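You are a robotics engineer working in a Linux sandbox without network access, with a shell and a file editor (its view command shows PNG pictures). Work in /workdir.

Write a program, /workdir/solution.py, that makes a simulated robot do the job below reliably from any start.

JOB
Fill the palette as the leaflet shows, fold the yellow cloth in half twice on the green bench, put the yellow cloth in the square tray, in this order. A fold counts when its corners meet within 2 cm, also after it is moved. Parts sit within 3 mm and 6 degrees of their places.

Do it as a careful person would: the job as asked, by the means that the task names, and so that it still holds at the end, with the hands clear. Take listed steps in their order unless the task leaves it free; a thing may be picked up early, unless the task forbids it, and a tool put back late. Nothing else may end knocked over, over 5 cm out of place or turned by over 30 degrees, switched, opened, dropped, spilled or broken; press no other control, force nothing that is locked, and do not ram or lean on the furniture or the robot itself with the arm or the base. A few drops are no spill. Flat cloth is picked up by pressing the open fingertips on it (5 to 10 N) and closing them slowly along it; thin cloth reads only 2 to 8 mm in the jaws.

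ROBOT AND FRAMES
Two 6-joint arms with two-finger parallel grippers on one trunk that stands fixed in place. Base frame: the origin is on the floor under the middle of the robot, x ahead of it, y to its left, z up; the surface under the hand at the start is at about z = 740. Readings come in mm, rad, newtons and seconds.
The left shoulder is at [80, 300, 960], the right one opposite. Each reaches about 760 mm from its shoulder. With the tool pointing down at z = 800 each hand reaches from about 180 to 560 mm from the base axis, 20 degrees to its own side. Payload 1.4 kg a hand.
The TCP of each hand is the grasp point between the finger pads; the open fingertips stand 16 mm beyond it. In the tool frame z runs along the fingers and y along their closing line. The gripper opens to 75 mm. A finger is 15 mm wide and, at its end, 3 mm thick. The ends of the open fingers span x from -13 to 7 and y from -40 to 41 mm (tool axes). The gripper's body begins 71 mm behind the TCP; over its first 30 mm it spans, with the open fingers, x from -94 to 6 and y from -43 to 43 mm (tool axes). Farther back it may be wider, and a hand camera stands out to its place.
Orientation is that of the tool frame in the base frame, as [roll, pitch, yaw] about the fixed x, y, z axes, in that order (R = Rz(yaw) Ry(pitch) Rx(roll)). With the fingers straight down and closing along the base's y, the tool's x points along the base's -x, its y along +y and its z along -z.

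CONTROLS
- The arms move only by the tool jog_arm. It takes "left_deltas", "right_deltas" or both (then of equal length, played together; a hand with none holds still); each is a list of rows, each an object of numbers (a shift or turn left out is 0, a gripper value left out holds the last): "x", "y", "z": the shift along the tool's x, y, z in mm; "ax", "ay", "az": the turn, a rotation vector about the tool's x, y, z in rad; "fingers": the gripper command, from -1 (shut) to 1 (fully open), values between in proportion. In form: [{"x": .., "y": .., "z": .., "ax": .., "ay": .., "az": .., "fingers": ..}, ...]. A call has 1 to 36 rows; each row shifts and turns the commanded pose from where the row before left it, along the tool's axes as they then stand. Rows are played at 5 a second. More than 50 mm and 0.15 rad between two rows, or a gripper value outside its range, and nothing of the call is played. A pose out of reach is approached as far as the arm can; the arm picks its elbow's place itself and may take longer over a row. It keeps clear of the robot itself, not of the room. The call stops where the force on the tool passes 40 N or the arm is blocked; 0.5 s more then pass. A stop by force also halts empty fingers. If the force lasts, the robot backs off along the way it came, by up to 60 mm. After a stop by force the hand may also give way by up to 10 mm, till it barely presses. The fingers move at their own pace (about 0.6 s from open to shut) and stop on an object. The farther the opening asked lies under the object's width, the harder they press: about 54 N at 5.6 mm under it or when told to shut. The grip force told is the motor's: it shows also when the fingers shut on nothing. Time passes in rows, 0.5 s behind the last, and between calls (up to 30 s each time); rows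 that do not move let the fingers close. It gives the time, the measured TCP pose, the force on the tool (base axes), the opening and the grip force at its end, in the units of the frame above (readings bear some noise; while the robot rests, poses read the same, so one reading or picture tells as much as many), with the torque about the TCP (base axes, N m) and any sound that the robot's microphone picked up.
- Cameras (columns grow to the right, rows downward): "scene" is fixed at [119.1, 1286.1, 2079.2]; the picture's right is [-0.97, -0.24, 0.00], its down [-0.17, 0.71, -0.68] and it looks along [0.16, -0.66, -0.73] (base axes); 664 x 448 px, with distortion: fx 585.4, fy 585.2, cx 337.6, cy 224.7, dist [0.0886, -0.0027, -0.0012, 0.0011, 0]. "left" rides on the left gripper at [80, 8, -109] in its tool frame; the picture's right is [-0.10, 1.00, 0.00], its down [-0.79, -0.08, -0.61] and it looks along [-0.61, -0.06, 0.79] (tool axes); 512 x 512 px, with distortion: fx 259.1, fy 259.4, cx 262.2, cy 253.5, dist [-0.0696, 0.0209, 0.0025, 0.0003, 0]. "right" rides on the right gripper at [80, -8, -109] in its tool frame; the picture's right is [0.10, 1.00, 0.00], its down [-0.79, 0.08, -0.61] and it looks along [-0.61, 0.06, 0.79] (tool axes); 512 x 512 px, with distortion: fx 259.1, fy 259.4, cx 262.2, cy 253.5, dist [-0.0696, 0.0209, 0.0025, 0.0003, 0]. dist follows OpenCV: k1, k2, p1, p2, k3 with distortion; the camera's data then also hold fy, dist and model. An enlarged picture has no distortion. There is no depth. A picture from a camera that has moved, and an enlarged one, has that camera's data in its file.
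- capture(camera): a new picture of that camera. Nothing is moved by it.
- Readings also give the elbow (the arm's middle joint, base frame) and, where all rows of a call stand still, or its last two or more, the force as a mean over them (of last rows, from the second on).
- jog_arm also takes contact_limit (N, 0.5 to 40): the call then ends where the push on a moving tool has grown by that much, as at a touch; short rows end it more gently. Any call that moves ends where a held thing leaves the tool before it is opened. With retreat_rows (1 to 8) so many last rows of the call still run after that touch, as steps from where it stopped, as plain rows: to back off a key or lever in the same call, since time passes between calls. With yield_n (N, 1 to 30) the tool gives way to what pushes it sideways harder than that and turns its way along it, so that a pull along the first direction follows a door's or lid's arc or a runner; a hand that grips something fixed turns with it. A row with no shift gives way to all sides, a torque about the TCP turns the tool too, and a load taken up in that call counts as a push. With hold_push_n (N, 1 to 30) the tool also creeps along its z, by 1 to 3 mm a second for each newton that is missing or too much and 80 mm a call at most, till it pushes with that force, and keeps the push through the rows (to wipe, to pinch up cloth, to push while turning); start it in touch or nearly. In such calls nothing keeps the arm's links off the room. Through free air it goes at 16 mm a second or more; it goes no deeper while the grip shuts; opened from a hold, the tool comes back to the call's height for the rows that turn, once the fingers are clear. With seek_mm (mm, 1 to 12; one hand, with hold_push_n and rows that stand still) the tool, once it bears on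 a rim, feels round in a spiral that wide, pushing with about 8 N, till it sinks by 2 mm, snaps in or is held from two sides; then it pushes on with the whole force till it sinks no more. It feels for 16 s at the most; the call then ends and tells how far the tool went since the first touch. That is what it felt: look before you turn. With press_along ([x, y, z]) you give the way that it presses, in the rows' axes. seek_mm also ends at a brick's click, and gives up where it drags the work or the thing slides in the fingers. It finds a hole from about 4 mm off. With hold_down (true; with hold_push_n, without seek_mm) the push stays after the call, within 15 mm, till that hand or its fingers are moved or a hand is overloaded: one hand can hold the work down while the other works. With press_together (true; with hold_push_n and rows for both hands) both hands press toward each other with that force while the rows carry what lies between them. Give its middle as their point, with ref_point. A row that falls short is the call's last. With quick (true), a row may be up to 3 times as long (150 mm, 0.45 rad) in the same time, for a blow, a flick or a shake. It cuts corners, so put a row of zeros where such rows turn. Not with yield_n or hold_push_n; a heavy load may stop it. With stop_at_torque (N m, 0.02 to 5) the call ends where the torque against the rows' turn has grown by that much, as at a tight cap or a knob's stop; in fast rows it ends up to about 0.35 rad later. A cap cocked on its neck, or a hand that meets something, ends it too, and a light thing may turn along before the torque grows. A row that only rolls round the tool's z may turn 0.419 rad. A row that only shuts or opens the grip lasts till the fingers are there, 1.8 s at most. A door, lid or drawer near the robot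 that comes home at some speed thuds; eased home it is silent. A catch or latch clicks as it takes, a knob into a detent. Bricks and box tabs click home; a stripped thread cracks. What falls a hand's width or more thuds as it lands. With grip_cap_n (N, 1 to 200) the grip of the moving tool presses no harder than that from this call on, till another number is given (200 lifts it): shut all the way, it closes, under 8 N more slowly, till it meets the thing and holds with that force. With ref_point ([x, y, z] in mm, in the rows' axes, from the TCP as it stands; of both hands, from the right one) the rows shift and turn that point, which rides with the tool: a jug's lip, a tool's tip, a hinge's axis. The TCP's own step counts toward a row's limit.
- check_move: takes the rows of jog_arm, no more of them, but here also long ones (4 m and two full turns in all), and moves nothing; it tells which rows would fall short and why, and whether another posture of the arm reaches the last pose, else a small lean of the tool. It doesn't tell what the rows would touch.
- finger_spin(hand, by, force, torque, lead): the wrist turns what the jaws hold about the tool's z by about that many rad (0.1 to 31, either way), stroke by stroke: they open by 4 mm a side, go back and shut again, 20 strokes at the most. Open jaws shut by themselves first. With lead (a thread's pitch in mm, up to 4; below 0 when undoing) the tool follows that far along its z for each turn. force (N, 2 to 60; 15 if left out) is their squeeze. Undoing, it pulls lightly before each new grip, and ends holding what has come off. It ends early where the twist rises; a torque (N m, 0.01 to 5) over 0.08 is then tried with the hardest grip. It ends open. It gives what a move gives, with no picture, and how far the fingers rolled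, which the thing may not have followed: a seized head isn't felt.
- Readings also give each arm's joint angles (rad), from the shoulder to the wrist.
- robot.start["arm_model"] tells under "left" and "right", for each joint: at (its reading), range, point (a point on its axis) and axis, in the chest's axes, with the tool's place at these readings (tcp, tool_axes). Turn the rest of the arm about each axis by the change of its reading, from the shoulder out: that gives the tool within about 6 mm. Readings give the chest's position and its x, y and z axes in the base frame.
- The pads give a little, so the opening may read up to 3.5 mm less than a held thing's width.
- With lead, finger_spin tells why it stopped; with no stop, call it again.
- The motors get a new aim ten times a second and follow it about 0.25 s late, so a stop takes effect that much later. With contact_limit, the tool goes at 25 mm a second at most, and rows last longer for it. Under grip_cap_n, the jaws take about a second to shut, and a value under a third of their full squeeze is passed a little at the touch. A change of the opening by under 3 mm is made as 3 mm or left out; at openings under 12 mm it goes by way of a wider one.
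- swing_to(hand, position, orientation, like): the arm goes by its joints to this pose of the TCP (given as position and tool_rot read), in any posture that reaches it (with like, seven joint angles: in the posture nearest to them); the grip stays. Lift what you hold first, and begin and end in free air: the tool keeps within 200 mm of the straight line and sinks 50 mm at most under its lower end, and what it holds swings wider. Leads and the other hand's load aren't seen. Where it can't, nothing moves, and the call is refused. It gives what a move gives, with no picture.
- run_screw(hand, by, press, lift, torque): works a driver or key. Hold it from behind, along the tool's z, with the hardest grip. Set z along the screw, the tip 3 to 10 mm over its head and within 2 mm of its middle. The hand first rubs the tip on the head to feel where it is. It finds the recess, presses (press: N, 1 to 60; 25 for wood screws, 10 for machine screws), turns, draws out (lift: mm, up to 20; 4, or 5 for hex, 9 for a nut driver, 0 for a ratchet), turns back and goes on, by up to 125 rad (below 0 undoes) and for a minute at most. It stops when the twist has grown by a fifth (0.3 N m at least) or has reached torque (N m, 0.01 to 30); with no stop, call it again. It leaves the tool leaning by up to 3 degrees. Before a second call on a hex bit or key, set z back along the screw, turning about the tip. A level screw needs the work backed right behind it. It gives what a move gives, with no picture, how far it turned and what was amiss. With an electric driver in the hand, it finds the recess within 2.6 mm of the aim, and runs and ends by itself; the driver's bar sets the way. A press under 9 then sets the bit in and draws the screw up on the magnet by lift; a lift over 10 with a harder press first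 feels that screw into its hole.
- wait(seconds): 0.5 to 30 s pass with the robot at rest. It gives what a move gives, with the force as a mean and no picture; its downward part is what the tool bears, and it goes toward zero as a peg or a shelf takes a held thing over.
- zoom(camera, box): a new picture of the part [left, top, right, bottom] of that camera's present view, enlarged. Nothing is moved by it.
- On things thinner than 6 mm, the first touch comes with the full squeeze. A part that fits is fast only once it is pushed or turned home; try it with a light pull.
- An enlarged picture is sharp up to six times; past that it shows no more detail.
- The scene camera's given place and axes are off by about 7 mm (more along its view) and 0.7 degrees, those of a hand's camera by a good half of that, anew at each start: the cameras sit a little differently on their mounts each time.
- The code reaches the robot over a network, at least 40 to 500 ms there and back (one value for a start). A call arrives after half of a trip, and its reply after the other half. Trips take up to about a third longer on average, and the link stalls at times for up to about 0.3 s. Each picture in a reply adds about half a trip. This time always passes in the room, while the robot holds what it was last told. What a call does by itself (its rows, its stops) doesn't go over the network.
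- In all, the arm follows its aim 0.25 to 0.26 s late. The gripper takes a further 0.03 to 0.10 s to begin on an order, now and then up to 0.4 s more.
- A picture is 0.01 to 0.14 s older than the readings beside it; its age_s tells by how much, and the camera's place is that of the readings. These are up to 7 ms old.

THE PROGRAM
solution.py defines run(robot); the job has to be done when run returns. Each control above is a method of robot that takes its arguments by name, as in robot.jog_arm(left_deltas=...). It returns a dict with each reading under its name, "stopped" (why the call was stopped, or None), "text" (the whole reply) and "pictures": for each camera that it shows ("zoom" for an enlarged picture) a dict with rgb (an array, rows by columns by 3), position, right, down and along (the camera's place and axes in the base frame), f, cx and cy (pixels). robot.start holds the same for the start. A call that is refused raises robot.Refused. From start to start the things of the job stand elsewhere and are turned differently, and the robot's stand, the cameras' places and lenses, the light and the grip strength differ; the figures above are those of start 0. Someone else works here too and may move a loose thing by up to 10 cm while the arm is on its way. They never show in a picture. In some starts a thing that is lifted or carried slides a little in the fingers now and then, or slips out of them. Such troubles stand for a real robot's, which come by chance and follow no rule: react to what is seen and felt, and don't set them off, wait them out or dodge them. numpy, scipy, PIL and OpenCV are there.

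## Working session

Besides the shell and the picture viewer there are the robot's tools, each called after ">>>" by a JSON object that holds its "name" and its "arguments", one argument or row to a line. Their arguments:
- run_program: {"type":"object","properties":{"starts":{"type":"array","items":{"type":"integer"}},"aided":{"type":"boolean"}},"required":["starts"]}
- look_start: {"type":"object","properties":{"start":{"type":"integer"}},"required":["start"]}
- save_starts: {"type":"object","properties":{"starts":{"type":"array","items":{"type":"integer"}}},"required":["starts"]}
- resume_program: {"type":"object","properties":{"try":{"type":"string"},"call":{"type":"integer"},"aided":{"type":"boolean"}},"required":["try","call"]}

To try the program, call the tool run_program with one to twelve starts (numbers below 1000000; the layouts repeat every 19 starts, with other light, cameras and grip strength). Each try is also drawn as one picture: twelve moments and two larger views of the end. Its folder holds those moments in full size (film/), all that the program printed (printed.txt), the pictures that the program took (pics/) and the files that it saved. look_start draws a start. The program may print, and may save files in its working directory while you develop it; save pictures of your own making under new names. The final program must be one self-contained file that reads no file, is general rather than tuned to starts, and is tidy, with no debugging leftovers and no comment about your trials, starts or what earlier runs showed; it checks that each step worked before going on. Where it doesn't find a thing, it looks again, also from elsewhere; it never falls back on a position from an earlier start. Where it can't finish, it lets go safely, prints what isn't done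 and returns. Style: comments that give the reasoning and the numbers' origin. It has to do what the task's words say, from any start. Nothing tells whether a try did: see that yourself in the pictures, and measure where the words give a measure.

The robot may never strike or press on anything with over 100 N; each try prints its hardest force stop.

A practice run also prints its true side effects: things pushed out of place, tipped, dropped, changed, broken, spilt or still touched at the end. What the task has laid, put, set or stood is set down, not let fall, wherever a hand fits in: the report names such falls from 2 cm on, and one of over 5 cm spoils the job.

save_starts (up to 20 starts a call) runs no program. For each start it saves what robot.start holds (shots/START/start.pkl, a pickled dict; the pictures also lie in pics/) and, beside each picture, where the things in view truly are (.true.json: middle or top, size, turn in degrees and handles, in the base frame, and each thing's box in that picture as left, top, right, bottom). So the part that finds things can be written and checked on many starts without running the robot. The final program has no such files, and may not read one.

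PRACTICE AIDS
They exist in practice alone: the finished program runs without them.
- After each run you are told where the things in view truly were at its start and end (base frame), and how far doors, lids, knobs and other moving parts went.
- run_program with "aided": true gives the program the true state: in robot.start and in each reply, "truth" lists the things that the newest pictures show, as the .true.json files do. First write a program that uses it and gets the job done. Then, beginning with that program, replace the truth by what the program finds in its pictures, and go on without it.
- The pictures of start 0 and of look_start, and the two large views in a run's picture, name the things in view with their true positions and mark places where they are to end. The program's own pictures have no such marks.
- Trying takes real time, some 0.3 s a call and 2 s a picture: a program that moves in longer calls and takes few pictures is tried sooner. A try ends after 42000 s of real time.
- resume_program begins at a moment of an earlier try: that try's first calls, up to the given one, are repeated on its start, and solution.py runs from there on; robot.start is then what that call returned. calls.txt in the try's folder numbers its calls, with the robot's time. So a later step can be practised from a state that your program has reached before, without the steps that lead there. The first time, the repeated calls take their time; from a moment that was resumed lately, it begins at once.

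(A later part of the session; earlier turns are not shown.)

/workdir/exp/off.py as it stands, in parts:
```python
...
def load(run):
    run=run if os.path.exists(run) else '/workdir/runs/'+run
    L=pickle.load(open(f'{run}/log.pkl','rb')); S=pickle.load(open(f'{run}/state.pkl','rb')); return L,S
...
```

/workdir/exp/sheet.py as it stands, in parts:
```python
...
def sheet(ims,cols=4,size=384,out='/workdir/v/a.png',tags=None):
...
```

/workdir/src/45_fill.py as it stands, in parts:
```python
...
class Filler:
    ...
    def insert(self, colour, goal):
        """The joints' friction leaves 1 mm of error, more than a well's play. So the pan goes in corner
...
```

```bash
cd /workdir; cat src/70_fold.py; cat exp/e11.py; cat exp/dev.py; cat exp/cl.py; cat mk.sh
```

```text
# ------------------------------------------------------------------ spreading and folding the cloth

PRESS = 7.0  # N, amid the 5 to 10 that flat cloth needs
PARTINGS = np.array([level(angle) for angle in np.pi / 2 + np.arange(-1.2, 1.21, 0.15)])


def extents(arm, T):
    """How far a hand and its arm's shoulder reach toward the other arm's side, for each of the PARTINGS."""
    along = arm.side * np.vstack([apply(T, HAND), arm.base]) @ PARTINGS.T
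    along[-1] -= 70
    return -along.min(0)


class Folder:
    """Spreads the cloth between palette and tray, folds it twice and lays it in the tray."""

    def __init__(self, rig, palette):
        self.rig, self.palette = rig, palette
        self.bench = self.tray = self.tray_home = self.cloth = None
        self.place = None  # the middle of the spread cloth

    # ---- making room

    def make_room(self):
        """Chooses where the cloth is to lie, and slides the tray out of the way."""
        for _ in range(3):
            bench = self.bench = survey(self.rig, self.palette)
            self.tray = find_tray(bench.views)
            self.tray_home = self.tray if self.tray_home is None else self.tray_home
            points = bench.grid.points(BENCH)
            x = max(bench.near + 15, 245) + SIDE / 2
            off_tray = np.abs(apply(inverse(self.tray), points)[..., :2]).max(2) > TRAY_HALF + 25
            things = bench.palette | bench.large | ndimage.binary_opening(bench.wood & off_tray & (bench.to_cloth > 12), iterations=4)
            things |= DEV_PANS(points)
            beside = points[things & (abs(points[..., 0] - x) < SIDE / 2 + 10) & (points[..., 1] > 0) & (points[..., 0] > bench.near + 15)]
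            left, right = beside[:, 1].min(initial=400) - SIDE / 2 - 22, tray_corners(self.tray)[:, 1].max() + SIDE / 2 + 25
            self.place = np.array([x, min(left, np.clip(right, 0, 30)), BENCH])
            note('room', self.place, round(left), round(right), 'tray', self.tray[:3, 3])
            if self.place[1] >= right:
                return
            slide_tray(self.rig, bench, self.tray, np.array([0, self.place[1] - right - 20, 0]))
        raise Disturbed("the tray doesn't make way")

    # ---- taking hold

    def stances_at(self, arm, tips, across):
        """The poses in which the fingers come down beside the palette and the tray."""
        for cost, T in stances(self.bench, arm, tips, across):
            fingers = apply(T, finger_points(45))
            on_palette = within(*apply(inverse(self.palette), fingers).T[:2], np.add(PALETTE_HALF, 3))
            on_wall = abs(np.abs(apply(inverse(self.tray), fingers)[:, :2]).max(1) - TRAY_HALF + 3) < 8
            if not (on_palette | on_wall).any():
                yield cost, T

    def apart(self, lefts, rights):
        """Of stances for the two hands, the cheapest pair that leaves 15 mm between them: (cost, {arm: pose})."""
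        if not lefts or not rights:
            return np.inf, None
        reach = [np.array([extents(arm, T) for _, T in each]) for arm, each in zip(self.rig.arms, (lefts, rights))]
        cost = np.add.outer([c for c, _ in lefts], [c for c, _ in rights])
        cost[(reach[0][:, None] + reach[1][None]).min(2) > -15] = np.inf
        i, j = np.unravel_index(cost.argmin(), cost.shape)
        return cost[i, j], dict(zip(self.rig.arms, (lefts[i][1], rights[j][1])))

    def take(self, grips, corners, opening):
        """Pinches the cloth at poses ({arm: pose}) beside corners ({arm: Corner}), after a close look at each.

        The finger on the cloth's inner side stays where it comes down, and the other sweeps the
        end of the cloth up against it. So the cloth isn't dragged, and the length in the jaws is known.
        """
        rig = self.rig
        wide = {arm: above(arm, BENCH + 110, shifted(T, [-20, arm.side * 50, 0])) for arm, T in grips.items()}
        rig.move_both({arm: [above(arm), wide[arm], above(arm, BENCH + 70, T)] for arm, T in grips.items()}, opening=opening)
        for arm, T in grips.items():
            corner = corners[arm]
            rig.move(arm, above(arm, BENCH + 35 + max(0, corner.height), T))
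            seen = sight_corner(rig, arm, corner.point, corner.inward, 22) if corner.height < 10 else None
            note('  sight', arm.name, corner.point, None if seen is None else seen - corner.point, 'true', min(own() - corner.point, key=norm))
            T = T if seen is None or arm.slack(shifted(T, seen - corner.point + UP * 10)) < 0.01 else shifted(T, seen - corner.point)
            sweep = T[:3, 1] @ corner.inward
            pinch(rig, arm, T, opening, PRESS, T[:3, 1] * np.sign(sweep) * (abs(sweep) > 0.6) * opening / 2)
            note('  pinched', arm.name, arm.width, tips_of(arm.pose) - tips_of(T))
        rig.move_both({arm: [above(arm, BENCH + 30, arm.pose)] for arm in grips}, step=15)
        note('  held', [(arm.width, min(apply(inverse(arm.pose), own()), key=norm)) for arm in grips])
        if min(arm.width for arm in grips) < 0.6:
            raise Disturbed("the jaws didn't catch the cloth")

    def let_go(self, arms):
        self.rig.fingers(arms, 30, 2)
        self.rig.move_both({arm: [above(arm, tips_of(arm.pose)[2] + 50, arm.pose)] for arm in arms}, step=25)

    # ---- spreading

    def best_pair(self, cloth):
        """The two tips that most likely are neighbouring corners: their stances, and the tips; or None."""
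        ways = {}
        for corner in sorted(cloth.corners, key=lambda corner: corner.doubt)[:7]:
            for arm in self.rig.arms:
                ways[arm, corner] = [(cost + 0.7 * abs(turn), T) for turn in (0, 0.5, -0.5, 1.0, -1.0, 1.57)
                                     for cost, T in self.stances_at(arm, corner.point + corner.inward * 21, heading(corner.inward) + turn)]
        best = (np.inf, None)
        for left, right in ((a, b) for arm, a in ways for other, b in ways if arm.side > other.side and a is not b):
            cost, grips = self.apart(ways[self.rig.left, left], ways[self.rig.right, right])
            line = right.point - left.point
            # Neighbours are at most a side apart, and have most of the cloth on one side of their line.
            share = np.mean((cloth.points - left.point) @ np.cross(UP, line) > 0)
            far_out = sum(norm(corner.point - cloth.middle) for corner in (left, right))
            cost = 0.6 * cost + left.doubt + right.doubt + 5 * min(share, 1 - share) + 4 * (norm(line) > SIDE + 20) - far_out / 100
            if norm(line) > 110 and cost < best[0]:
                best = (cost, (grips, dict(zip(self.rig.arms, (left, right)))))
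        return best[1]

    def held_at(self, x, half, z, lean):
        """Both hands' poses with the cloth's edge between them, their fingers pointing toward each other."""
        poses = {}
        for arm in self.rig.arms:
            tips = np.array([x, self.place[1] + arm.side * half, z])
            options = (on_tips(tips, hand_down(-arm.side * yaw, more)) for more in np.arange(lean, 1.4, 0.05) for yaw in (0.8, 0.5))
            poses[arm] = next((T for T in options if arm.slack(T) > 0.06), None)
        if any(T is None for T in poses.values()):
            raise Disturbed("the cloth's place is out of reach")
        return poses

    def carry(self, *stations, step=25):
        stations = [self.held_at(*station) for station in stations]
        self.rig.move_both({arm: [poses[arm] for poses in stations] for arm in self.rig.arms}, step=step, loaded=True)
        return norm(tips_of(self.rig.left.pose) - tips_of(self.rig.right.pose)) / 2

    def spread(self, grips, corners):
        """Hangs the cloth up by two tips, draws it taut between them and lays it down away from the robot."""
        self.take(grips, corners, 38)
        ends = [tips_of(arm.pose) for arm in self.rig.arms]
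        half = np.clip(norm(ends[0] - ends[1]) / 2, 100, 120)
        near = self.place[0] - SIDE / 2
        start, end, top = max(225, near - 35), near + SIDE - 27, BENCH + SIDE + 5
        self.carry((np.clip(np.mean(ends, axis=0)[0], 290, 420), half, BENCH + 170, 0.45), (start, half, top, 0.45), step=32)
        # The joints give about 1.5 mm a newton, so a hand that stays 8 mm behind pulls with some 5 N.
        reached = half
        while half - reached < 8 and half < 165:
            half += 12
            reached = self.carry((start, half, top, 0.45))
            note('   stretch', half, round(reached, 1))
        half = min(reached, 140)
        report('  hang')
        self.carry((start + 10, half + 2, top - 25, 0.45), (start + 140, half + 2, top - 150, 0.4),
                   (end - 35, half + 1, BENCH + 50, 0.3), (end, half - 1, BENCH + 14, 0.2))
        self.let_go(self.rig.arms)

    def flat_corners(self):
        """The four corners in the order of Cloth.frame, if the cloth lies spread in its place; else None."""
        cloth, frame = self.cloth, self.cloth.frame()
        corners = [cloth.corner_near(point, 30) for point in frame]
        if cloth.area < 0.88 * SIDE ** 2 or None in corners or max(corner.doubt for corner in corners) > 1.6:
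            return None
        points = np.array([corner.point for corner in corners])
        sides = norm(points - np.roll(points, 1, axis=0))
        square = sides.min() > SIDE - 25 and abs(norm(points[0] - points[2]) - norm(points[1] - points[3])) < 25
        return corners if square and abs(heading(frame[1] - frame[0])) < 0.3 and norm(cloth.middle - self.place) < 50 else None

    # ---- folding

    def fold(self, pairs, into, along, opening, slant, twist, rise):
        """Carries corners over onto others ({arm: (corner, target)}).

        The inner finger holds the cloth `into` mm from the carried edge and `along` mm from the side.
        """
        rig, options, plans = self.rig, [], {}
        for arm, (corner, target) in pairs.items():
            way = unit(target.point - corner.point)
            side = np.cross(UP, way) * np.sign(np.cross(UP, way) @ corner.inward)
            across = way * np.cos(slant) + side * np.sin(slant)
            turn = twist * wrap(heading(way) - heading(across))
            end = target.point - way * into + side * along
            options.append([(cost, T) for cost, T in self.stances_at(arm, corner.point + way * into + side * along - across * opening / 2, heading(across))
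                            if self.bench.allows(arm, on_tips(end + UP * 10, hand_down(yaw_of(T) + turn)), BENCH, -2) and abs(wrap(yaw_of(T) + turn - heading(end - arm.base))) < 1.85])
            plans[arm] = (way, turn, end)
        grips = self.apart(*options)[1] if len(options) == 2 else options[0] and {arm: min(options[0], key=lambda each: each[0])[1]}
        if not grips:
            raise Disturbed("the hands can't get at the cloth's corners")
        self.take(grips, {arm: corner for arm, (corner, _) in pairs.items()}, opening)
        paths = {}
        for arm, (way, turn, end) in plans.items():
            start, length = at_height(tips_of(arm.pose), BENCH + 10), norm(end - tips_of(arm.pose))
            shares = np.linspace(0.2, 0.85, 7)
            paths[arm] = [leaning(arm, start + (end + UP * 10 - start) * (1 - np.cos(np.pi * u)) / 2 + UP * rise * length * np.sin(np.pi * u), yaw_of(grips[arm]) + turn * u / 0.85)
                          for u in shares]
        rig.move_both(paths, step=22)
        goals = {}
        for arm, (way, turn, end) in plans.items():
            target = pairs[arm][1]
            seen = sight_corner(rig, arm, target.point, target.inward, 25)
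            note('  target', arm.name, None if seen is None else seen - target.point, 'true', min(own() - target.point, key=lambda d: norm(d) + 5 * abs(d[2])))
            goals[arm] = leaning(arm, end + (0 if seen is None else seen - target.point) + UP * 12, yaw_of(grips[arm]) + turn)
        rig.move_both({arm: [T] for arm, T in goals.items()}, step=12)
        rig.settle(goals, 2, 2)
        report('  over'); note('   tips', [tips_of(arm.pose) for arm in goals]); [rig.look(arm, tips_of(arm.pose), 130) for arm in goals]
        # The finger behind the corner stays; the other gives way, and the corner unrolls after it.
        out = {arm: T[:3, 1] * np.sign(T[:3, 1] @ plans[arm][0]) for arm, T in goals.items()}
        for opening in (14, 30):
            rig.move_both({arm: [shifted(T, out[arm] * opening / 2 + UP * opening / 8)] for arm, T in goals.items()}, opening=opening)
        report('  opened'); [rig.look(arm, tips_of(arm.pose), 130) for arm in goals]
        rig.move_both({arm: [above(arm, BENCH + 60, shifted(T, out[arm] * 20))] for arm, T in goals.items()}, step=15)
        [rig.look(arm, pairs[arm][1].point, 130) for arm in goals]

    def put_in_tray(self, corner, depth, opening):
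        """Takes all four corners in one pinch, so that they stay together, and lays the cloth along the tray's diagonal."""
        rig, arm = self.rig, self.rig.right
        options = list(self.stances_at(arm, corner.point + corner.inward * (depth - opening / 2), heading(corner.inward)))
        ways = []
        for cost, T in options:
            for out in (unit(each - self.tray[:3, 3]) for each in tray_corners(self.tray)):
                turn = wrap(heading(out) - heading(-corner.inward))
                end = on_tips(self.tray[:3, 3] + out * (SIDE / np.sqrt(8) - depth) + UP * 14, hand_down(yaw_of(T) + turn))
                if self.bench.allows(arm, end, BENCH, 0.1):
                    ways.append((cost + 0.4 * abs(turn), T, out, end))
        if not ways:
            raise Disturbed("the hand can't bring the cloth to the tray")
        _, T, out, end = min(ways, key=lambda way: way[0])
        rig.move(rig.left, above(rig.left), parked(rig.left))
        self.take({arm: T}, {arm: corner}, opening)
        length = SIDE / np.sqrt(2) - depth
        start, tips = tips_of(arm.pose), tips_of(end)
        path = [leaning(arm, start + corner.inward * 50 + UP * 110, yaw_of(T)), leaning(arm, at_height(start + corner.inward * 90, TRAY_TOP + length + 25), yaw_of(T))]
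        path += [leaning(arm, tips - out * back + UP * up, yaw_of(end)) for back, up in
                 ((length - 25, length + 35), (length - 25, length - 15), (length - 100, length - 85), (20, 25), (0, 0))]
        rig.move(arm, *path[:3], step=25)
        report('  hang'); scene_at(rig, tips_of(arm.pose) - UP * 100, 450)
        rig.move(arm, *path[3:], step=15)
        report('  laid'); rig.look(arm, tips_of(arm.pose), 200)
        self.let_go([arm])
VAR={0:0,2:1,3:2,9:3,10:0,13:1,16:2,17:3,14:0,7:2}
def main(rig,pal):
    LIMIT[:]=[560,3,3300]; F=Folder(rig,pal); TAG[0]='room'; F.make_room(); L,R=rig.arms; v=VAR[START]
    mid=F.bench.grid.points(BENCH)[F.bench.cloth].mean(0)
    for k in range(4):
        TAG[0]=f'spread{k}'; see(F,mid); C=F.flat_corners(); mid=F.place
        if C: break
        try:
            g,c=F.best_pair(F.cloth); note('PAIR',[x.point for x in c.values()],[round(yaw_of(T)/DEG) for T in g.values()]); F.spread(g,c)
        except Disturbed as e: note('TROUBLE',e); F.let_go(rig.arms)
    else:
        see(F,mid); C=F.flat_corners()
    print('rounds',k,bool(C))
    if not C: return
    TAG[0]='fold1'; q=np.pi/4
    F.fold({L:(C[2],C[3]),R:(C[1],C[0])},*[(20,20,26,q,2),(25,25,34,q,2),(25,16,24,0,0),(25,25,34,q,1)][v],0.32)
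    c=see(F,F.place-[75,0,0]); print('fold1',np.round(report('FOLD1')[:2]))
    f=c.frame(); a,b=c.corner_near(f[3],35),c.corner_near(f[0],35); TAG[0]='fold2'; rig.move(R,parked(R))
    F.fold({L:(a,b)},*[(28,28,38,q,2),(34,35,32,0,0),(34,70,32,0,0),(34,50,32,0,0)][v],0.4)
    c=see(F,F.place-[75,75,0]); print('fold2',np.round(report('FOLD2')[-1]))
    TAG[0]='tray'; F.put_in_tray(c.corner_near(c.frame()[0],35),46,42)
    rig.move(R,above(R)); hover(rig,F.bench,R,F.tray[:3,3],330); rig.look(R,F.tray[:3,3],300); print('tray',np.round(report('TRAY')[-1]))


# ---- dev helpers
import pickle,time,os,traceback
np.set_printoptions(precision=1,suppress=True,linewidth=200)
LOG=[]; TAG=['']; TRUTH={}; LIMIT=[900,3,3000]; TROUBLES=[0]; T0=time.time()
class Spy:
    def __init__(s,robot): s.r=robot; s.start=robot.start; s.Refused=robot.Refused; s.time=robot.start.get('time',0); s.note(robot.start); s.last=robot.start
    def note(s,r):
        for t in r.get('truth') or []:
            if 'centre' in t: TRUTH[t['name']]=t
        s.time=r.get('time',s.time); s.last=r
        if 'time' in r: s.reading=r
    def __getattr__(s,n):
        f=getattr(s.r,n)
        def g(**k):
            s.calls=s.__dict__.get('calls',0)+1
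            if s.time-s.start.get('time',0)>LIMIT[0] or time.time()-T0>LIMIT[2]: raise KeyboardInterrupt('watchdog time')
            if TROUBLES[0]>LIMIT[1]: raise KeyboardInterrupt('watchdog troubles')
            r=f(**k); s.note(r)
            odd=[x for x in r if len(x)>22 and 'joint' not in x and 'times' not in x]
            if odd or r.get('stopped'): note('  call',s.calls,n,r.get('stopped'),[(x,r[x]) for x in odd])
            return r
        return g
_look=Rig.look
def look(self,arm,*a):
    v=_look(self,arm,*a)
    LOG.append(dict(cam=arm.name,tag=TAG[0],pic=dict(rgb=v.rgb,f=v.focal[0],fy=v.focal[1],cx=v.centre[0],cy=v.centre[1],dist=v.dist),read=v.read,width=v.width,errors=arm.errors.copy(),given=arm.given_mount,wb=arm.white_balance,
        truth={k:dict(t) for k,t in TRUTH.items()},time=self.robot.time,call=self.robot.__dict__.get('calls',0),poses={a.name:a.pose for a in self.arms},widths={a.name:a.width for a in self.arms}))
    v.index=len(LOG)-1
    return v
Rig.look=look
def save(**k): pickle.dump(LOG,open('log.pkl','wb')); pickle.dump(k,open('state.pkl','wb'))
def true_pose(name):
    t=TRUTH[name]; return pose(t['centre'],rot_z(t['yaw']*DEG))
START=int(os.path.basename(os.getcwd()).split('start')[-1].split('_')[0]) if 'start' in os.path.basename(os.getcwd()) else -1
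def setup(robot,fresh=False):
    "rig with the calibration cached for this start"
    robot=Spy(robot); f=f'/workdir/cal/{START}.pkl'
    if os.path.exists(f) and not fresh:
        c=pickle.load(open(f,'rb'))
        if 'left' not in robot.start.get('pictures',{}) or 'right' not in robot.start['pictures']:
            robot.start=dict(robot.wait(seconds=.5)); robot.start['pictures']={n:dict(p,rgb=np.zeros((512,512,3),'u1')) for n,p in c['pics'].items()}
        rig=Rig(robot)
        for a in rig.arms: a.given_mount=c[a.name]['given']; a.set_errors(c[a.name]['errors']); a.white_balance=c[a.name]['wb']
        return rig,c['pal']
    rig=Rig(robot); TAG[0]='cal'; pal=calibrate(rig)
    pics={n:{k:v for k,v in robot.start['pictures'][n].items() if k!='rgb'} for n in ('left','right')}
    c={a.name:dict(given=a.given_mount,errors=a.errors,wb=a.white_balance) for a in rig.arms}|dict(pal=pal,pics=pics)
    pickle.dump(c,open('cal.pkl','wb'))
    try: pickle.dump(c,open(f,'wb'))
    except Exception as e: print('cannot cache',e)
    return rig,pal
def scene(rig,box=None,tag=None):
    p=(rig.robot.capture(camera='scene')['pictures']['scene'] if box is None else rig.robot.zoom(camera='scene',box=box)['pictures']['zoom'])
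    LOG.append(dict(cam='scene',tag=tag or TAG[0],pic=p,truth={k:dict(t) for k,t in TRUTH.items()},time=rig.robot.time,call=rig.robot.calls))
def scene_at(rig,p,size=500,tag=None):
    c=rig.robot.start['pictures'].get('scene') or pickle.load(open(f'/workdir/shots/{START}/start.pkl','rb'))['pictures']['scene']
    q=apply(inverse(camera_pose(c)),p); u=q[:2]/q[2]*c['f']+[c['cx'],c['cy']]; h=size/2/q[2]*c['f']
    u=np.clip(u,h,[664-h,448-h]); scene(rig,[int(u[0]-h),int(u[1]-h),int(u[0]+h),int(u[1]+h)],tag)
def own(): return np.array(TRUTH['yellow cloth']['own_corners'])
def run(robot):
    t0=time.time(); rig=None
    try:
        rig,pal=setup(robot); main(rig,pal)
    except (Exception,KeyboardInterrupt) as e:
        tb=traceback.extract_tb(e.__traceback__); print('EXC',repr(e)[:150],[(f.name,f.lineno) for f in tb][1:])
    finally:
        save(**STATE); print('real',round(time.time()-t0),rig and rig.robot.time)
STATE={}
def note(*a):
    TROUBLES[0]+=str(a[0]).startswith('TROUBLE'); print(*a,file=open('notes.txt','a'))
def pan_errs(pans):
    o=[]
    for p in pans:
        tn=min([k for k in TRUTH if 'paint' in k],key=lambda k:norm(p.middle-TRUTH[k]['centre'])); u=TRUTH[tn]
        o.append(f"{p.hue}/{tn.split()[0]} {p.middle-u['centre']} {np.arccos(p.pose[2,2])/DEG:.0f}/{u['tilt']} {p.shade:.2f}")
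    return o
def report(tag):
    C=own(); t=TRUTH['yellow cloth']; D=sorted(norm(C[i]-C[j]) for i in range(4) for j in range(i))
    note(tag,C.astype(int).tolist(),'d',np.round(D).astype(int),t['lies_open'],t['top_z'])
    return D
def DEV_PANS(points):
    return np.any([norm(points[...,:2]-t['centre'][:2])<18 for k,t in TRUTH.items() if 'paint' in k],axis=0)
def see(F,mid):
    F.cloth=c=see_cloth(F.rig,mid); f=c.frame(); report('SEEN')
    note('  area %.2f'%(c.area/SIDE**2),c.whole,norm(f-np.roll(f,1,0)),'call',F.rig.robot.calls,'log',len(LOG),'t',F.rig.robot.time)
    for k in c.corners: note('    ',k.point[:2],'h %.0f doubt %.1f true %.0f'%(k.height,k.doubt,norm(own()[:,:2]-k.point[:2]).min()))
    return c
#!/bin/sh
# dev build: sources + dev helpers + experiment
cd /workdir; cat src/[1-8]*.py exp/dev.py "$@" > solution.py; python3 -m py_compile solution.py
```

```bash
cd /workdir; for s in 0 2 9; do echo "== $s"; cut -c1-220 runs/018_start$s/notes.txt | grep -v '^     ' | head -70; done
```

```text
== 0
room [397.5 -33.5 740. ] -34 7 tray [ 301. -294.  745.]
room [397.5 -33.5 740. ] -34 -56 tray [ 301. -357.  745.]
SEEN [[321, 6, 741], [405, -57, 741], [456, -59, 741], [457, 156, 741]] d [ 51 105 150 202 215 219] 0.27 791.0
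  area 0.29 True [257.4 148.5 257.4 148.5] call 40 log 16 t 35.8
PAIR [array([457.7, 156.6, 740. ]), array([457.7, -64.2, 740. ])] [6, 36]
  sight left [457.7 156.6 740. ] [-3.  -0.9  0. ] true [-0.7 -0.6  1. ]
  pinched left 2.1 [  1.8 -15.9   2.2]
  sight right [457.7 -64.2 740. ] [-3.2  5.   0. ] true [-1.7  5.2  1. ]
  pinched right 2.4 [-1.1 14.5  0.5]
  held [(2.1, array([-1.7,  1.4,  2.1])), (2.4, array([ 2.5, -3.1, 17.2]))]
   stretch 112.0 110.5
   stretch 124.0 123.0
   stretch 136.0 131.1
   stretch 148.0 133.2
  hang [[200, 81, 754], [276, -143, 771], [230, -167, 1057], [223, 95, 1067]] d [237 262 291 314 383 393] 0.1 1073.0
SEEN [[225, 98, 741], [299, -154, 741], [555, -161, 741], [540, 106, 749]] d [256 263 268 315 355 420] 0.88 769.0
  area 0.91 True [294.2 315.3 294.2 315.3] call 70 log 22 t 76.5
PAIR [array([225. ,  96.7, 740. ]), array([541.5, 105.9, 740. ])] [47, 74]
  sight left [225.   96.7 740. ] [-1.9  2.8  0. ] true [0.  1.3 1. ]
  call 76 jog_arm None [('left hand out of reach, approached as far as the arm can', "row 2 (row 2: the arm would meet the robot's body; short by 4.0 mm and 0.0 rad)")]
  call 77 jog_arm None [('left hand out of reach, approached as far as the arm can', "row 1 (row 1: the arm would meet the robot's body; short by 0.0 mm and 0.0 rad)")]
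  pinched left 38.1 [ 0.4 -1.1  4.6]
  sight right [541.5 105.9 740. ] [-0.3 16.9  0. ] true [-1.5  0.1  9. ]
  pinched right 1.4 [ 6.9 19.7  1.1]
  held [(1.0, array([-14.2,  -1.3,  12.8])), (1.0, array([ 1.9, -8.5,  5.8]))]
  call 88 jog_arm stopped in row 9 (right hand): the held thing left the tool; the commanded pose is now the measured one [('stopped in row 9 (right hand)', 'the held thing left the tool; the commanded pose is now the me
TROUBLE stopped in row 9 (right hand): the held thing left the tool; the commanded pose is now the measured one
SEEN [[248, 114, 743], [311, -147, 741], [565, -137, 741], [509, 95, 753]] d [239 254 262 269 313 404] 0.85 763.0
  area 0.90 True [305.4 310.6 305.4 310.6] call 97 log 28 t 111.7
PAIR [array([248.2, 115.8, 740. ]), array([515. ,  95.5, 740. ])] [46, 27]
  sight left [248.2 115.8 740. ] [-1.  1.  0.] true [-0.2 -1.8  3. ]
  pinched left 0.0 [  8.5 -12.7   3.9]
  sight right [515.   95.5 740. ] [ 8.7 17.7  0. ] true [-4.   4.5 13. ]
  pinched right 8.4 [15.6  0.3  1.8]
  held [(0.0, array([-2.5, 35.4, 33.5])), (8.0, array([-10.3,   4.7,   8.6]))]
TROUBLE the jaws didn't catch the cloth
SEEN [[250, 116, 742], [311, -147, 741], [566, -127, 741], [531, 114, 751]] d [244 256 270 281 341 399] 0.87 761.0
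  area 0.93 True [305.6 317.4 305.6 317.4] call 123 log 34 t 145.6
PAIR [array([249.6, 116.1, 740. ]), array([535.9, 113.9, 740. ])] [43, 44]
  sight left [249.6 116.1 740. ] [0.1 2.4 0. ] true [ 0.4 -0.1  2. ]
  pinched left 1.8 [  6.4 -10.4   3.6]
  sight right [535.9 113.9 740. ] None true [-8.9  5.1 13. ]
  pinched right 0.0 [10.6 18.1  1.6]
  call 141 jog_arm stopped in row 2 (left hand): the held thing left the tool; the commanded pose is now the measured one [('stopped in row 2 (left hand)', 'the held thing left the tool; the commanded pose is now the mea
TROUBLE stopped in row 2 (left hand): the held thing left the tool; the commanded pose is now the measured one
SEEN [[255, 122, 742], [310, -144, 741], [566, -122, 741], [538, 129, 748]] d [253 257 272 283 356 395] 0.88 761.0
  area 0.93 True [309.4 316.  309.4 316. ] call 151 log 40 t 180.8
== 2
room [397.5  14.5 740. ] 14 80 tray [ 328. -216.  745.]
room [397.5   0.  740. ] 14 -4 tray [ 328. -300.  745.]
SEEN [[369, 46, 741], [443, -25, 741], [477, -25, 741], [461, 190, 741]] d [ 34 103 129 171 216 216] 0.28 801.0
  area 0.29 True [247.6 149.3 247.6 149.3] call 39 log 16 t 43.2
PAIR [array([463.2, 192.1, 740. ]), array([364.1,  82.9, 740. ])] [17, 65]
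  sight left [463.2 192.1 740. ] [-1.7 -1.1  0. ] true [-2.2 -2.1  1. ]
  pinched left 2.7 [  4.5 -13.8   3. ]
  sight right [364.1  82.9 740. ] None true [  4.9 -36.9   1. ]
  pinched right 3.1 [21.   6.8  5.4]
  held [(2.7, array([ 2.2,  4.6, 20.1])), (2.9, array([24.2, 12.2,  9.9]))]
   stretch 112.0 89.3
  hang [[196, -91, 1052], [169, -71, 801], [276, 110, 800], [237, 81, 1046]] d [177 210 251 253 296 332] 0.12 1072.0
SEEN [[507, -102, 765], [262, -52, 742], [371, 97, 741], [505, 70, 755]] d [137 172 185 242 251 272] 0.53 779.0
  area 0.57 True [217.6 285.5 217.6 285.5] call 70 log 22 t 92.8
PAIR [array([371.6,  97. , 740. ]), array([ 261.4, -112.5,  740. ])] [-11, -45]
  sight left [371.6  97.  740. ] [-0.  -1.8  0. ] true [-0.6  0.   1. ]
  pinched left 3.6 [ -2.5 -12.    5.2]
  sight right [ 261.4 -112.5  740. ] [0.2 4.  0. ] true [ 3.6 64.5  2. ]
  pinched right 2.7 [ 9.1 10.4  1.5]
  held [(3.4, array([-8. , 34. , 15.4])), (2.5, array([39.9, 16.4, 26. ]))]
   stretch 112.0 107.3
   stretch 124.0 116.4
   stretch 136.0 123.8
  hang [[253, -47, 843], [183, -113, 1053], [272, 77, 1037], [261, 141, 934]] d [122 209 210 231 231 291] 0.19 1087.0
SEEN [[353, -28, 775], [548, -146, 741], [541, 51, 749], [489, 83, 766]] d [ 63 176 197 206 230 238] 0.36 776.0
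  area 0.41 True [244.8 255.1 244.8 255.1] call 100 log 28 t 142.8
PAIR [array([592.6, 101.4, 740. ]), array([ 552.9, -144.9,  740. ])] [-58, 7]
  sight left [592.6 101.4 740. ] None true [-52.6 -50.4   9. ]
  pinched left 2.5 [-0.3 -9.3  5.4]
  sight right [ 552.9 -144.9  740. ] [-6.7  5.2  0. ] true [-6.9  2.9  1. ]
  pinched right 2.5 [ 6.3 14.5 -2.4]
  held [(2.5, array([-10.9, -25.6,  21. ])), (2.5, array([ 6.4, -3.6,  9.1]))]
   stretch 112.0 108.6
   stretch 124.0 120.2
   stretch 136.0 130.3
   stretch 148.0 135.2
  hang [[227, -48, 816], [218, -136, 1056], [193, 114, 964], [214, 174, 918]] d [ 78 222 245 256 268 339] 0.25 1074.0
SEEN [[324, -63, 754], [519, -129, 759], [423, 104, 742], [438, 130, 768]] d [ 40 195 206 225 253 272] 0.43 778.0
  area 0.48 True [294.  219.8 294.  219.8] call 137 log 34 t 197.6
PAIR [array([518.2, 165.8, 740. ]), array([545.3, -97.8, 740. ])] [-35, 102]
  sight left [518.2 165.8 740. ] [ 5.6 -5.1  0. ] true [-80.2 -35.8  28. ]
  pinched left 3.4 [-6.3 -8.8  3.5]
  sight right [545.3 -97.8 740. ] None true [-25.3 -24.2  22. ]
  pinched right 4.0 [-4.1 -0.8 -1.2]
  held [(3.1, array([ 51.3, -37.5,  -5.8])), (4.0, array([22.9,  0.3, -2.7]))]
   stretch 132.0 124.1
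   stretch 144.0 128.6
  hang [[224, -92, 845], [201, -145, 1063], [200, 92, 964], [239, 134, 930]] d [ 67 220 226 242 257 311] 0.17 1088.0
SEEN [[331, -106, 754], [524, -146, 763], [413, 96, 748], [447, 103, 755]] d [ 35 197 218 239 261 267] 0.48 783.0
  area 0.55 True [286. 234. 286. 234.] call 166 log 39 t 251.0
== 9
room [408.5   8.5 740. ] 8 63 tray [ 394. -240.  745.]
room [408.5   0.  740. ] 8 -9 tray [ 394. -312.  745.]
SEEN [[364, 108, 741], [425, 18, 741], [474, 13, 741], [548, 186, 743]] d [ 49 109 145 188 200 208] 0.24 791.0
  area 0.26 True [165.9 226.1 165.9 226.1] call 39 log 16 t 40.5
PAIR [array([552.6, 188.3, 740. ]), array([477.3,  12. , 740. ])] [-29, 73]
  sight left [552.6 188.3 740. ] [-0.4 -2.2  0. ] true [-4.6 -2.3  3. ]
  pinched left 2.2 [ -1.6 -10.2   3. ]
  sight right [477.3  12.  740. ] [-1.4 -1.6  0. ] true [-1.3  0.   1. ]
  pinched right 2.2 [6.1 5.9 2.2]
  held [(2.2, array([ 3. ,  1.9, 18.3])), (2.2, array([17.9, -0.6, 10.3]))]
   stretch 112.0 110.0
   stretch 124.0 121.0
   stretch 136.0 126.2
  hang [[187, 117, 763], [266, -138, 790], [213, -138, 1052], [225, 121, 1052]] d [259 267 268 292 371 386] 0.11 1074.0
SEEN [[236, 125, 742], [334, -151, 741], [537, -148, 741], [545, 131, 741]] d [203 279 293 309 352 406] 0.86 771.0
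  area 0.92 True [295.  320.1 295.  320.1] call 72 log 22 t 93.9
PAIR [array([237.5, 123.8, 740. ]), array([554.9, 129.5, 740. ])] [-130, 67]
  call 74 jog_arm None [('left hand out of reach, approached as far as the arm can', "row 1 (row 1: the arm would meet the robot's body; short by 9.0 mm and 0.0 rad)")]
TROUBLE the hand fell short
SEEN [[236, 125, 742], [334, -151, 741], [537, -148, 741], [545, 131, 741]] d [203 279 293 309 352 406] 0.86 771.0
  area 0.92 True [293.3 318.3 293.3 318.3] call 87 log 26 t 114.7
PAIR [array([238.3, 124.5, 740. ]), array([556.5, 129.6, 740. ])] [-130, 65]
  call 89 jog_arm None [('left hand out of reach, approached as far as the arm can', "row 1 (row 1: the arm would meet the robot's body; short by 18.0 mm and 0.0 rad)")]
TROUBLE the hand fell short
SEEN [[236, 125, 742], [334, -151, 741], [537, -148, 741], [545, 131, 741]] d [203 279 293 309 352 406] 0.86 771.0
  area 0.92 True [293.2 318.3 293.2 318.3] call 99 log 30 t 136.0
PAIR [array([238.7, 124. , 740. ]), array([556.3, 129.4, 740. ])] [-130, 65]
  sight left [238.7 124.  740. ] [-6.8  0.7  0. ] true [-2.7  1.   2. ]
  call 104 jog_arm None [('left hand out of reach, approached as far as the arm can', "row 1 (row 1: the arm would meet the robot's body; short by 10.0 mm and 0.0 rad)")]
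TROUBLE the hand fell short
SEEN [[236, 125, 742], [334, -151, 741], [537, -148, 741], [545, 131, 741]] d [203 279 293 309 352 406] 0.86 771.0
  area 0.92 True [293.3 318.1 293.3 318.1] call 115 log 35 t 155.9
```

```bash
cd /workdir; ls exp runs; cat exp/e8.py 2>/dev/null | head -60; cat exp/off.py exp/show.py exp/rounds.py
```

```text
exp:
an1.py
an10.py
an11.py
an12.py
an13.py
an14.py
an15.py
an2.py
an20.py
an21.py
an22.py
an23.py
an3.py
an4.py
an5.py
an6.py
an7.py
an8.py
an9.py
base.py
cal_004_start0.pkl
cal_004_start9.pkl
cl.py
dev.py
e1.py
e10.py
e11.py
e2.py
e3.py
e4.py
e5.py
e6.py
e7.py
e8.py
e9.py
lay.pkl
lay.py
lay2.py
off.py
pal_geo.py
pans.pkl
pans_dev.py
rounds.py
sheet.py
show.py
sight.pkl
t1.py
vis.py

runs:
002_start1
003_start6
004_start0
004_start9
005_start0
006_start2
009_start1
009_start10
009_start13
009_start15
009_start3
009_start30
009_start4
009_start9
010_start0
010_start13
010_start4
010_start9
011_start13
011_start4
011_start9
012_start13
012_start4
013_start0
013_start17
013_start3
014_start0
015_start0
015_start4
015_start9
016_start13
016_start3
016_start4
016_start9
017_start1
017_start10
017_start12
017_start15
017_start16
017_start2
017_start3
017_start5
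017_start6
017_start8
018_start0
018_start10
018_start13
018_start16
018_start17
018_start2
018_start3
018_start9
def corner_grip(a,c,d,inside=20,prefer=None):
    yaw=heading(d)-np.pi/2; return tip_pose(a,at_height(c+d*inside,BENCH),[yaw,yaw+np.pi])
def yaw_of(T): return heading(np.cross(T[:3,1],UP))
def main(rig,pal):
    L,R=rig.arms; robot=rig.robot; TAG[0]='spread'
    rig.move_both({a:[parked(a)] for a in rig.arms})
    y0={0:-10,17:60,3:60}[START]; bx=TRUTH['green bench']['top'][0] if 'green bench' in TRUTH else {0:550,17:600,3:600}[START]
    toward=lambda c:unit(at_height(np.array(TRUTH['yellow cloth']['centre'])-c,0))
    c=own()[3]; pinch(rig,{L:corner_grip(L,c,toward(c))})
    rig.move(L,pose([c[0]-20,max(c[1],y0+180)+20,810],hand_down(-.3,.4,-1.2)),step=25); rig.look(L)
    c=own()[2]; pinch(rig,{R:corner_grip(R,c,toward(c))})
    both=lambda x,h,z:{a:[reach(a,np.array([x,y0+a.side*h,z]),-a.side*.6)] for a in rig.arms}
    rig.move_both(both(380,125,900),step=25); rig.move_both(both(230,130,1075),step=25)
    for h in (140,150):
        rig.move_both(both(230,h,1075),step=25); note('sep',h,norm(tips(L)-tips(R)),L.force,R.force,L.width,R.width); report('hang')
    h=min(150,norm(tips(L)-tips(R))/2)
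    scene_at(rig,np.array([230,y0,900]),550)
    xe=bx-400+370
    path=[both(*p) for p in ((240,h,1040),(330,h,950),(xe-100,h,830),(xe-30,h,780),(xe,h,768))]
    rig.move_both({a:[p[a][0] for p in path] for a in rig.arms},step=25); report('laid'); note([tips(a) for a in rig.arms])
    rig.fingers(rig.arms,35,2)
    overview(rig,[xe-120,y0]); scene_at(rig,np.array([xe-120,y0,750]),550); note('flat at call',robot.calls)
    TAG[0]='fold1'; C=own()
    if norm(C-np.roll(C,-1,0)).min()<285: return
    mid=C.mean(0); G={a:corner_grip(a,c,unit(at_height(mid-c,0)),16) for a,c in ((L,C[3]),(R,C[2]))}
    note([yaw_of(T)/DEG for T in G.values()])
    pinch(rig,G,36)
    S={a:tips(a) for a in G}; E={a:at_height(t+unit(mid-t)*24,BENCH+8) for a,t in ((L,C[0]),(R,C[1]))}; paths={a:[] for a in G}
    for u in np.linspace(0,1,9)[1:]:
        for a in G:
            p=S[a]+(E[a]-S[a])*(1-np.cos(u*np.pi))/2+UP*85*np.sin(u*np.pi)
            yaw=yaw_of(G[a])*(1-u)+u*{17:-a.side*np.pi/2,3:yaw_of(G[a]),0:a.side*np.pi/4}[START]
            paths[a].append(reach(a,p+UP*16,yaw))
    rig.move_both(paths,step=25); rig.settle({a:p[-1] for a,p in paths.items()},2,2); report('over'); note([tips(a) for a in G]); rig.look(L,Z); rig.look(R,Z)
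    rig.fingers(rig.arms,30,2); rig.look(L,Z); rig.look(R,Z)
    overview(rig,[mid[0]-50,y0]); note('folded at call',robot.calls)
"offline helpers"
import sys,glob,os
sys.path.insert(0,'/workdir/exp'); from sheet import sheet
for f in sorted(glob.glob('/workdir/src/[1-8]*.py')): exec(compile(open(f).read(),f,'exec'))
import pickle,time
np.set_printoptions(precision=1,suppress=True,linewidth=200)
def load(run):
    run=run if os.path.exists(run) else '/workdir/runs/'+run
    L=pickle.load(open(f'{run}/log.pkl','rb')); S=pickle.load(open(f'{run}/state.pkl','rb')); return L,S
_st=pickle.load(open('/workdir/shots/0/start.pkl','rb'))
def mkarm(l):
    a=Arm(l['cam'],_st); a.given_mount=l['given']; e=np.r_[l['errors'],np.zeros(len(USUAL_ERRORS)-len(l['errors']))]; a.set_errors(e); a.white_balance=l['wb']; return a
def mkview(l,a=None):
    a=a or mkarm(l); a.read=l['read']; a.width=l['width']; return View(l['pic'],a)
def bgr(v): return np.ascontiguousarray(v.colour.clip(0,255).astype('u1')[:,:,::-1])
def truth_pose(t): return pose(t['centre'],rot_z(t['yaw']*DEG))
import sys,glob,pickle
sys.path.insert(0,'/workdir/exp'); from sheet import sheet
# show.py RUNNO "ids" cols size [starts]
ims=[];tags=[]
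for r in sorted(glob.glob(f'/workdir/runs/{int(sys.argv[1]):03d}_*')):
    if len(sys.argv)>5 and r.split('start')[-1] not in sys.argv[5].split(','): continue
    L=pickle.load(open(r+'/log.pkl','rb')); n=len(L)
    for i in eval(sys.argv[2]):
        if -n<=i<n: ims.append(L[i]['pic']['rgb'][:,:,::-1]); tags.append(f"s{r.split('start')[-1]} {i%n} {L[i]['cam'][0]} {L[i]['tag']}")
sheet(ims,int(sys.argv[3]),int(sys.argv[4]),tags=tags)
exec(open('/workdir/exp/off.py').read())
# rounds.py RUN [starts] [size]: mosaic of every see_cloth (4 views) with true corners and found corners
import re
ims=[];tags=[];rows=[]
for r in sorted(glob.glob(f'/workdir/runs/{int(sys.argv[1]):03d}_*'),key=lambda r:int(r.split('start')[-1].split('_')[0])):
    s=r.split('start')[-1]
    if len(sys.argv)>2 and sys.argv[2]!='all' and s not in sys.argv[2].split(','): continue
    L,S=load(r); row=[]
    for n in map(int,re.findall(r' log (\d+) t',open(r+'/notes.txt').read())):
        A={l['cam']:mkarm(l) for l in L[n-4:n]}; vs=[mkview(l,A[l['cam']]) for l in L[n-4:n]]
        oc=np.array(L[n-1]['truth']['yellow cloth']['own_corners']); c=Cloth(vs); m=c.middle
        g=Grid(m[:2]-215,m[:2]+215,1.0); acc=np.zeros(g.shape+(3,)); w=np.zeros(g.shape)
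        for v in vs:
            k=v.from_above(v.clear_of_hand(3),g,741)*np.exp(-norm(g.points(0)[...,:2]-v.pose[:2,3])/8)*1e12
            acc+=v.from_above(v.colour,g,741)*k[...,None]; w+=k
        im=np.ascontiguousarray((acc/np.maximum(w,1e-30)[...,None]).clip(0,255).astype('u1').transpose(1,0,2)[::-1,::-1,::-1])
        P=lambda p:tuple((430-g.cells(p)[::-1]).round().astype(int))
        for i,p in enumerate(oc): cv2.circle(im,P(p),8,(255,0,0),1); cv2.putText(im,str(i),P(p+[-25,-5,0]),0,.6,(255,0,0),2)
        for k in c.corners: cv2.circle(im,P(k.point),3,(0,0,255),-1); cv2.putText(im,'%.1f'%k.doubt,P(k.point+[6,14,0]),0,.55,(255,255,255),2)
        row.append((im,f's{s} {n} {L[n-1]["tag"]}'))
    rows.append(row)
cols=max(map(len,rows))
for row in rows:
    for im,t in row+[(np.zeros((9,9,3),'u1'),'')]*(cols-len(row)): ims.append(im); tags.append(t)
sheet(ims,cols,int(sys.argv[3]) if len(sys.argv)>3 else 300,tags=tags)
```

```bash
cd /workdir; python3 - <<'E'
import pickle,glob,sys
sys.path.insert(0,'exp'); from sheet import sheet
ims=[];tags=[]
for s in (0,9,13):
    L=pickle.load(open(f'runs/018_start{s}/log.pkl','rb'))
    for i in (18,19,20,21):
        ims.append(L[i]['pic']['rgb'][:,:,::-1]); tags.append(f's{s} {i} {L[i]["cam"]}')
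print(L[20]['truth']['yellow cloth'])
sheet(ims,4,400,tags=tags)
E
python3 -c "import mujoco; print(mujoco.__version__)"; nproc; free -g
```

```text
{'name': 'yellow cloth', 'centre': [441.0, -7.0, 751.0], 'corners': [[538.0, -113.0, 758.0], [506.0, 166.0, 748.0], [268.0, 19.0, 741.0], [445.0, -159.0, 741.0]], 'top_z': 790.0, 'own_corners': [[268.0, 19.0, 741.0], [506.0, -142.0, 741.0], [363.0, -49.0, 741.0], [533.0, 161.0, 741.0]], 'lies_open': 0.54}
3.10.0
2
               total        used        free      shared  buff/cache   available
Mem:               3           0           3           0           0           3
Swap:              0           0           0
```

View /workdir/v/a.png

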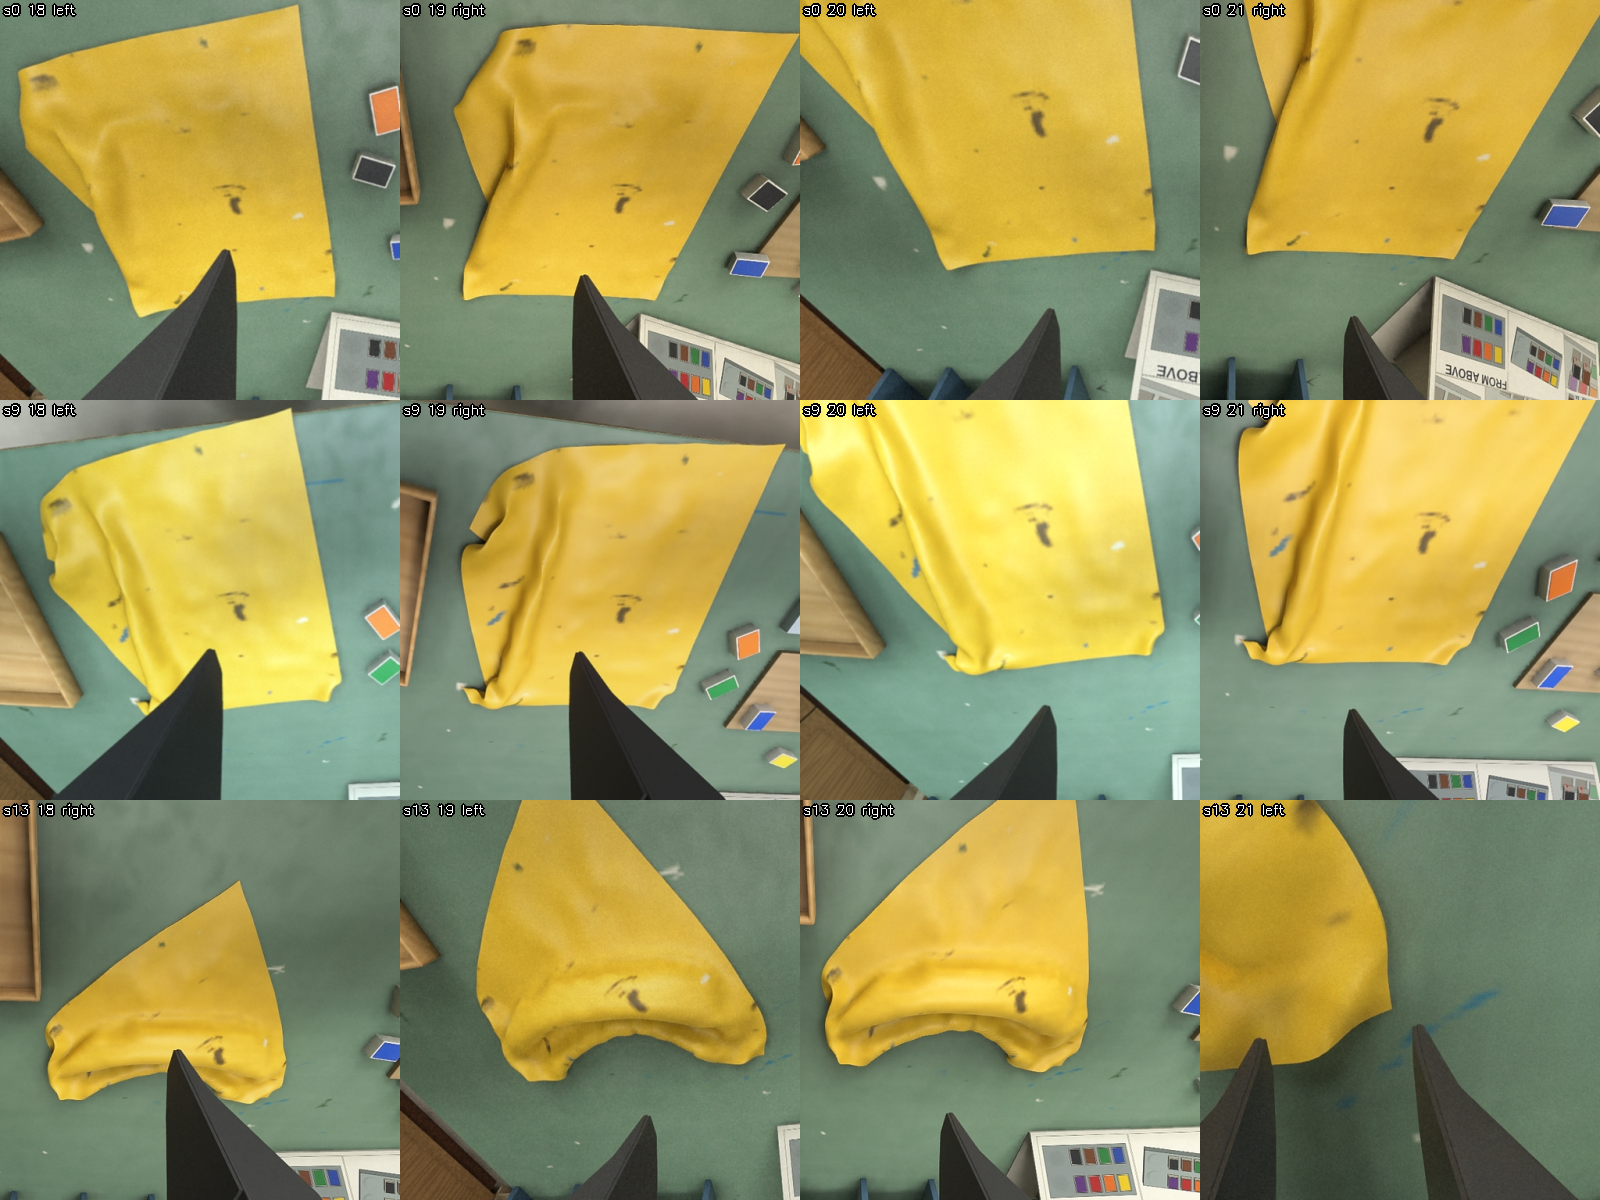

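```bash
cd /workdir; python3 - <<'E'
import pickle,glob,sys
sys.path.insert(0,'exp'); from sheet import sheet
ims=[];tags=[]
for s in (0,9):
    L=pickle.load(open(f'runs/018_start{s}/log.pkl','rb'))
    for i in (13,15,16,17):
        ims.append(L[i]['pic']['rgb'][:,:,::-1]); tags.append(f's{s} {i} {L[i]["cam"]}')
sheet(ims,4,400,tags=tags)
E
grep -n "def hand_is_clear" -A12 src/30_calib.py; grep -n "def parked" -A5 src/*.py; grep -n "def finger_points" -A6 src/*.py; cat runs/018_start0/printed.txt | tail -5
```

```text
106:def hand_is_clear(arm, T, floor, margin=0.08):
107-    """Whether the arm reaches T with all of the hand above `floor` and clear of the robot's chest plate."""
108-    points = apply(T, HAND)
109-    by_chest = (points[:, 0] < 140) & (points[:, 2] < 1100)  # the plate reaches to x = 130
110-    return arm.slack(T) > margin and points[:, 2].min() > floor and not by_chest.any()
111-
112-
113-def camera_on(arm, R, target, distance, ray=(0.0, -0.42)):
114-    """The TCP pose, turned as R, whose camera has `target` at that distance along a ray (x, y at depth 1)."""
115-    return pose(target - R @ apply(arm.mount, unit([*ray, 1]) * distance), R)
116-
117-
118-def calibration_poses(arm, palette, count):
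src/30_calib.py:192:def parked(arm):
src/30_calib.py-193-    """A pose out to the arm's own side, where it is in no picture's and no move's way."""
src/30_calib.py-194-    return pose([230, arm.side * 520, 1000], hand_down(arm.side * 0.6))
src/30_calib.py-195-
src/30_calib.py-196-
src/30_calib.py-197-def first_sighting(rig):
src/45_fill.py:11:def finger_points(opening):
src/45_fill.py-12-    """Points on the last 26 mm of both fingers, in tool axes (see FINGER)."""
src/45_fill.py-13-    return np.array([[x, side * (opening / 2 + y), 16 - back] for side in (-1, 1) for back in (0, 8, 16, 26)
src/45_fill.py-14-                     for x in np.linspace(-4 - 0.8 * back, 6, 4) for y in (0, 2.5 + 0.15 * back)])
src/45_fill.py-15-
src/45_fill.py-16-
src/45_fill.py-17-def nearest_twin(T, to):
rounds 3 False
real 1076 180.8
```

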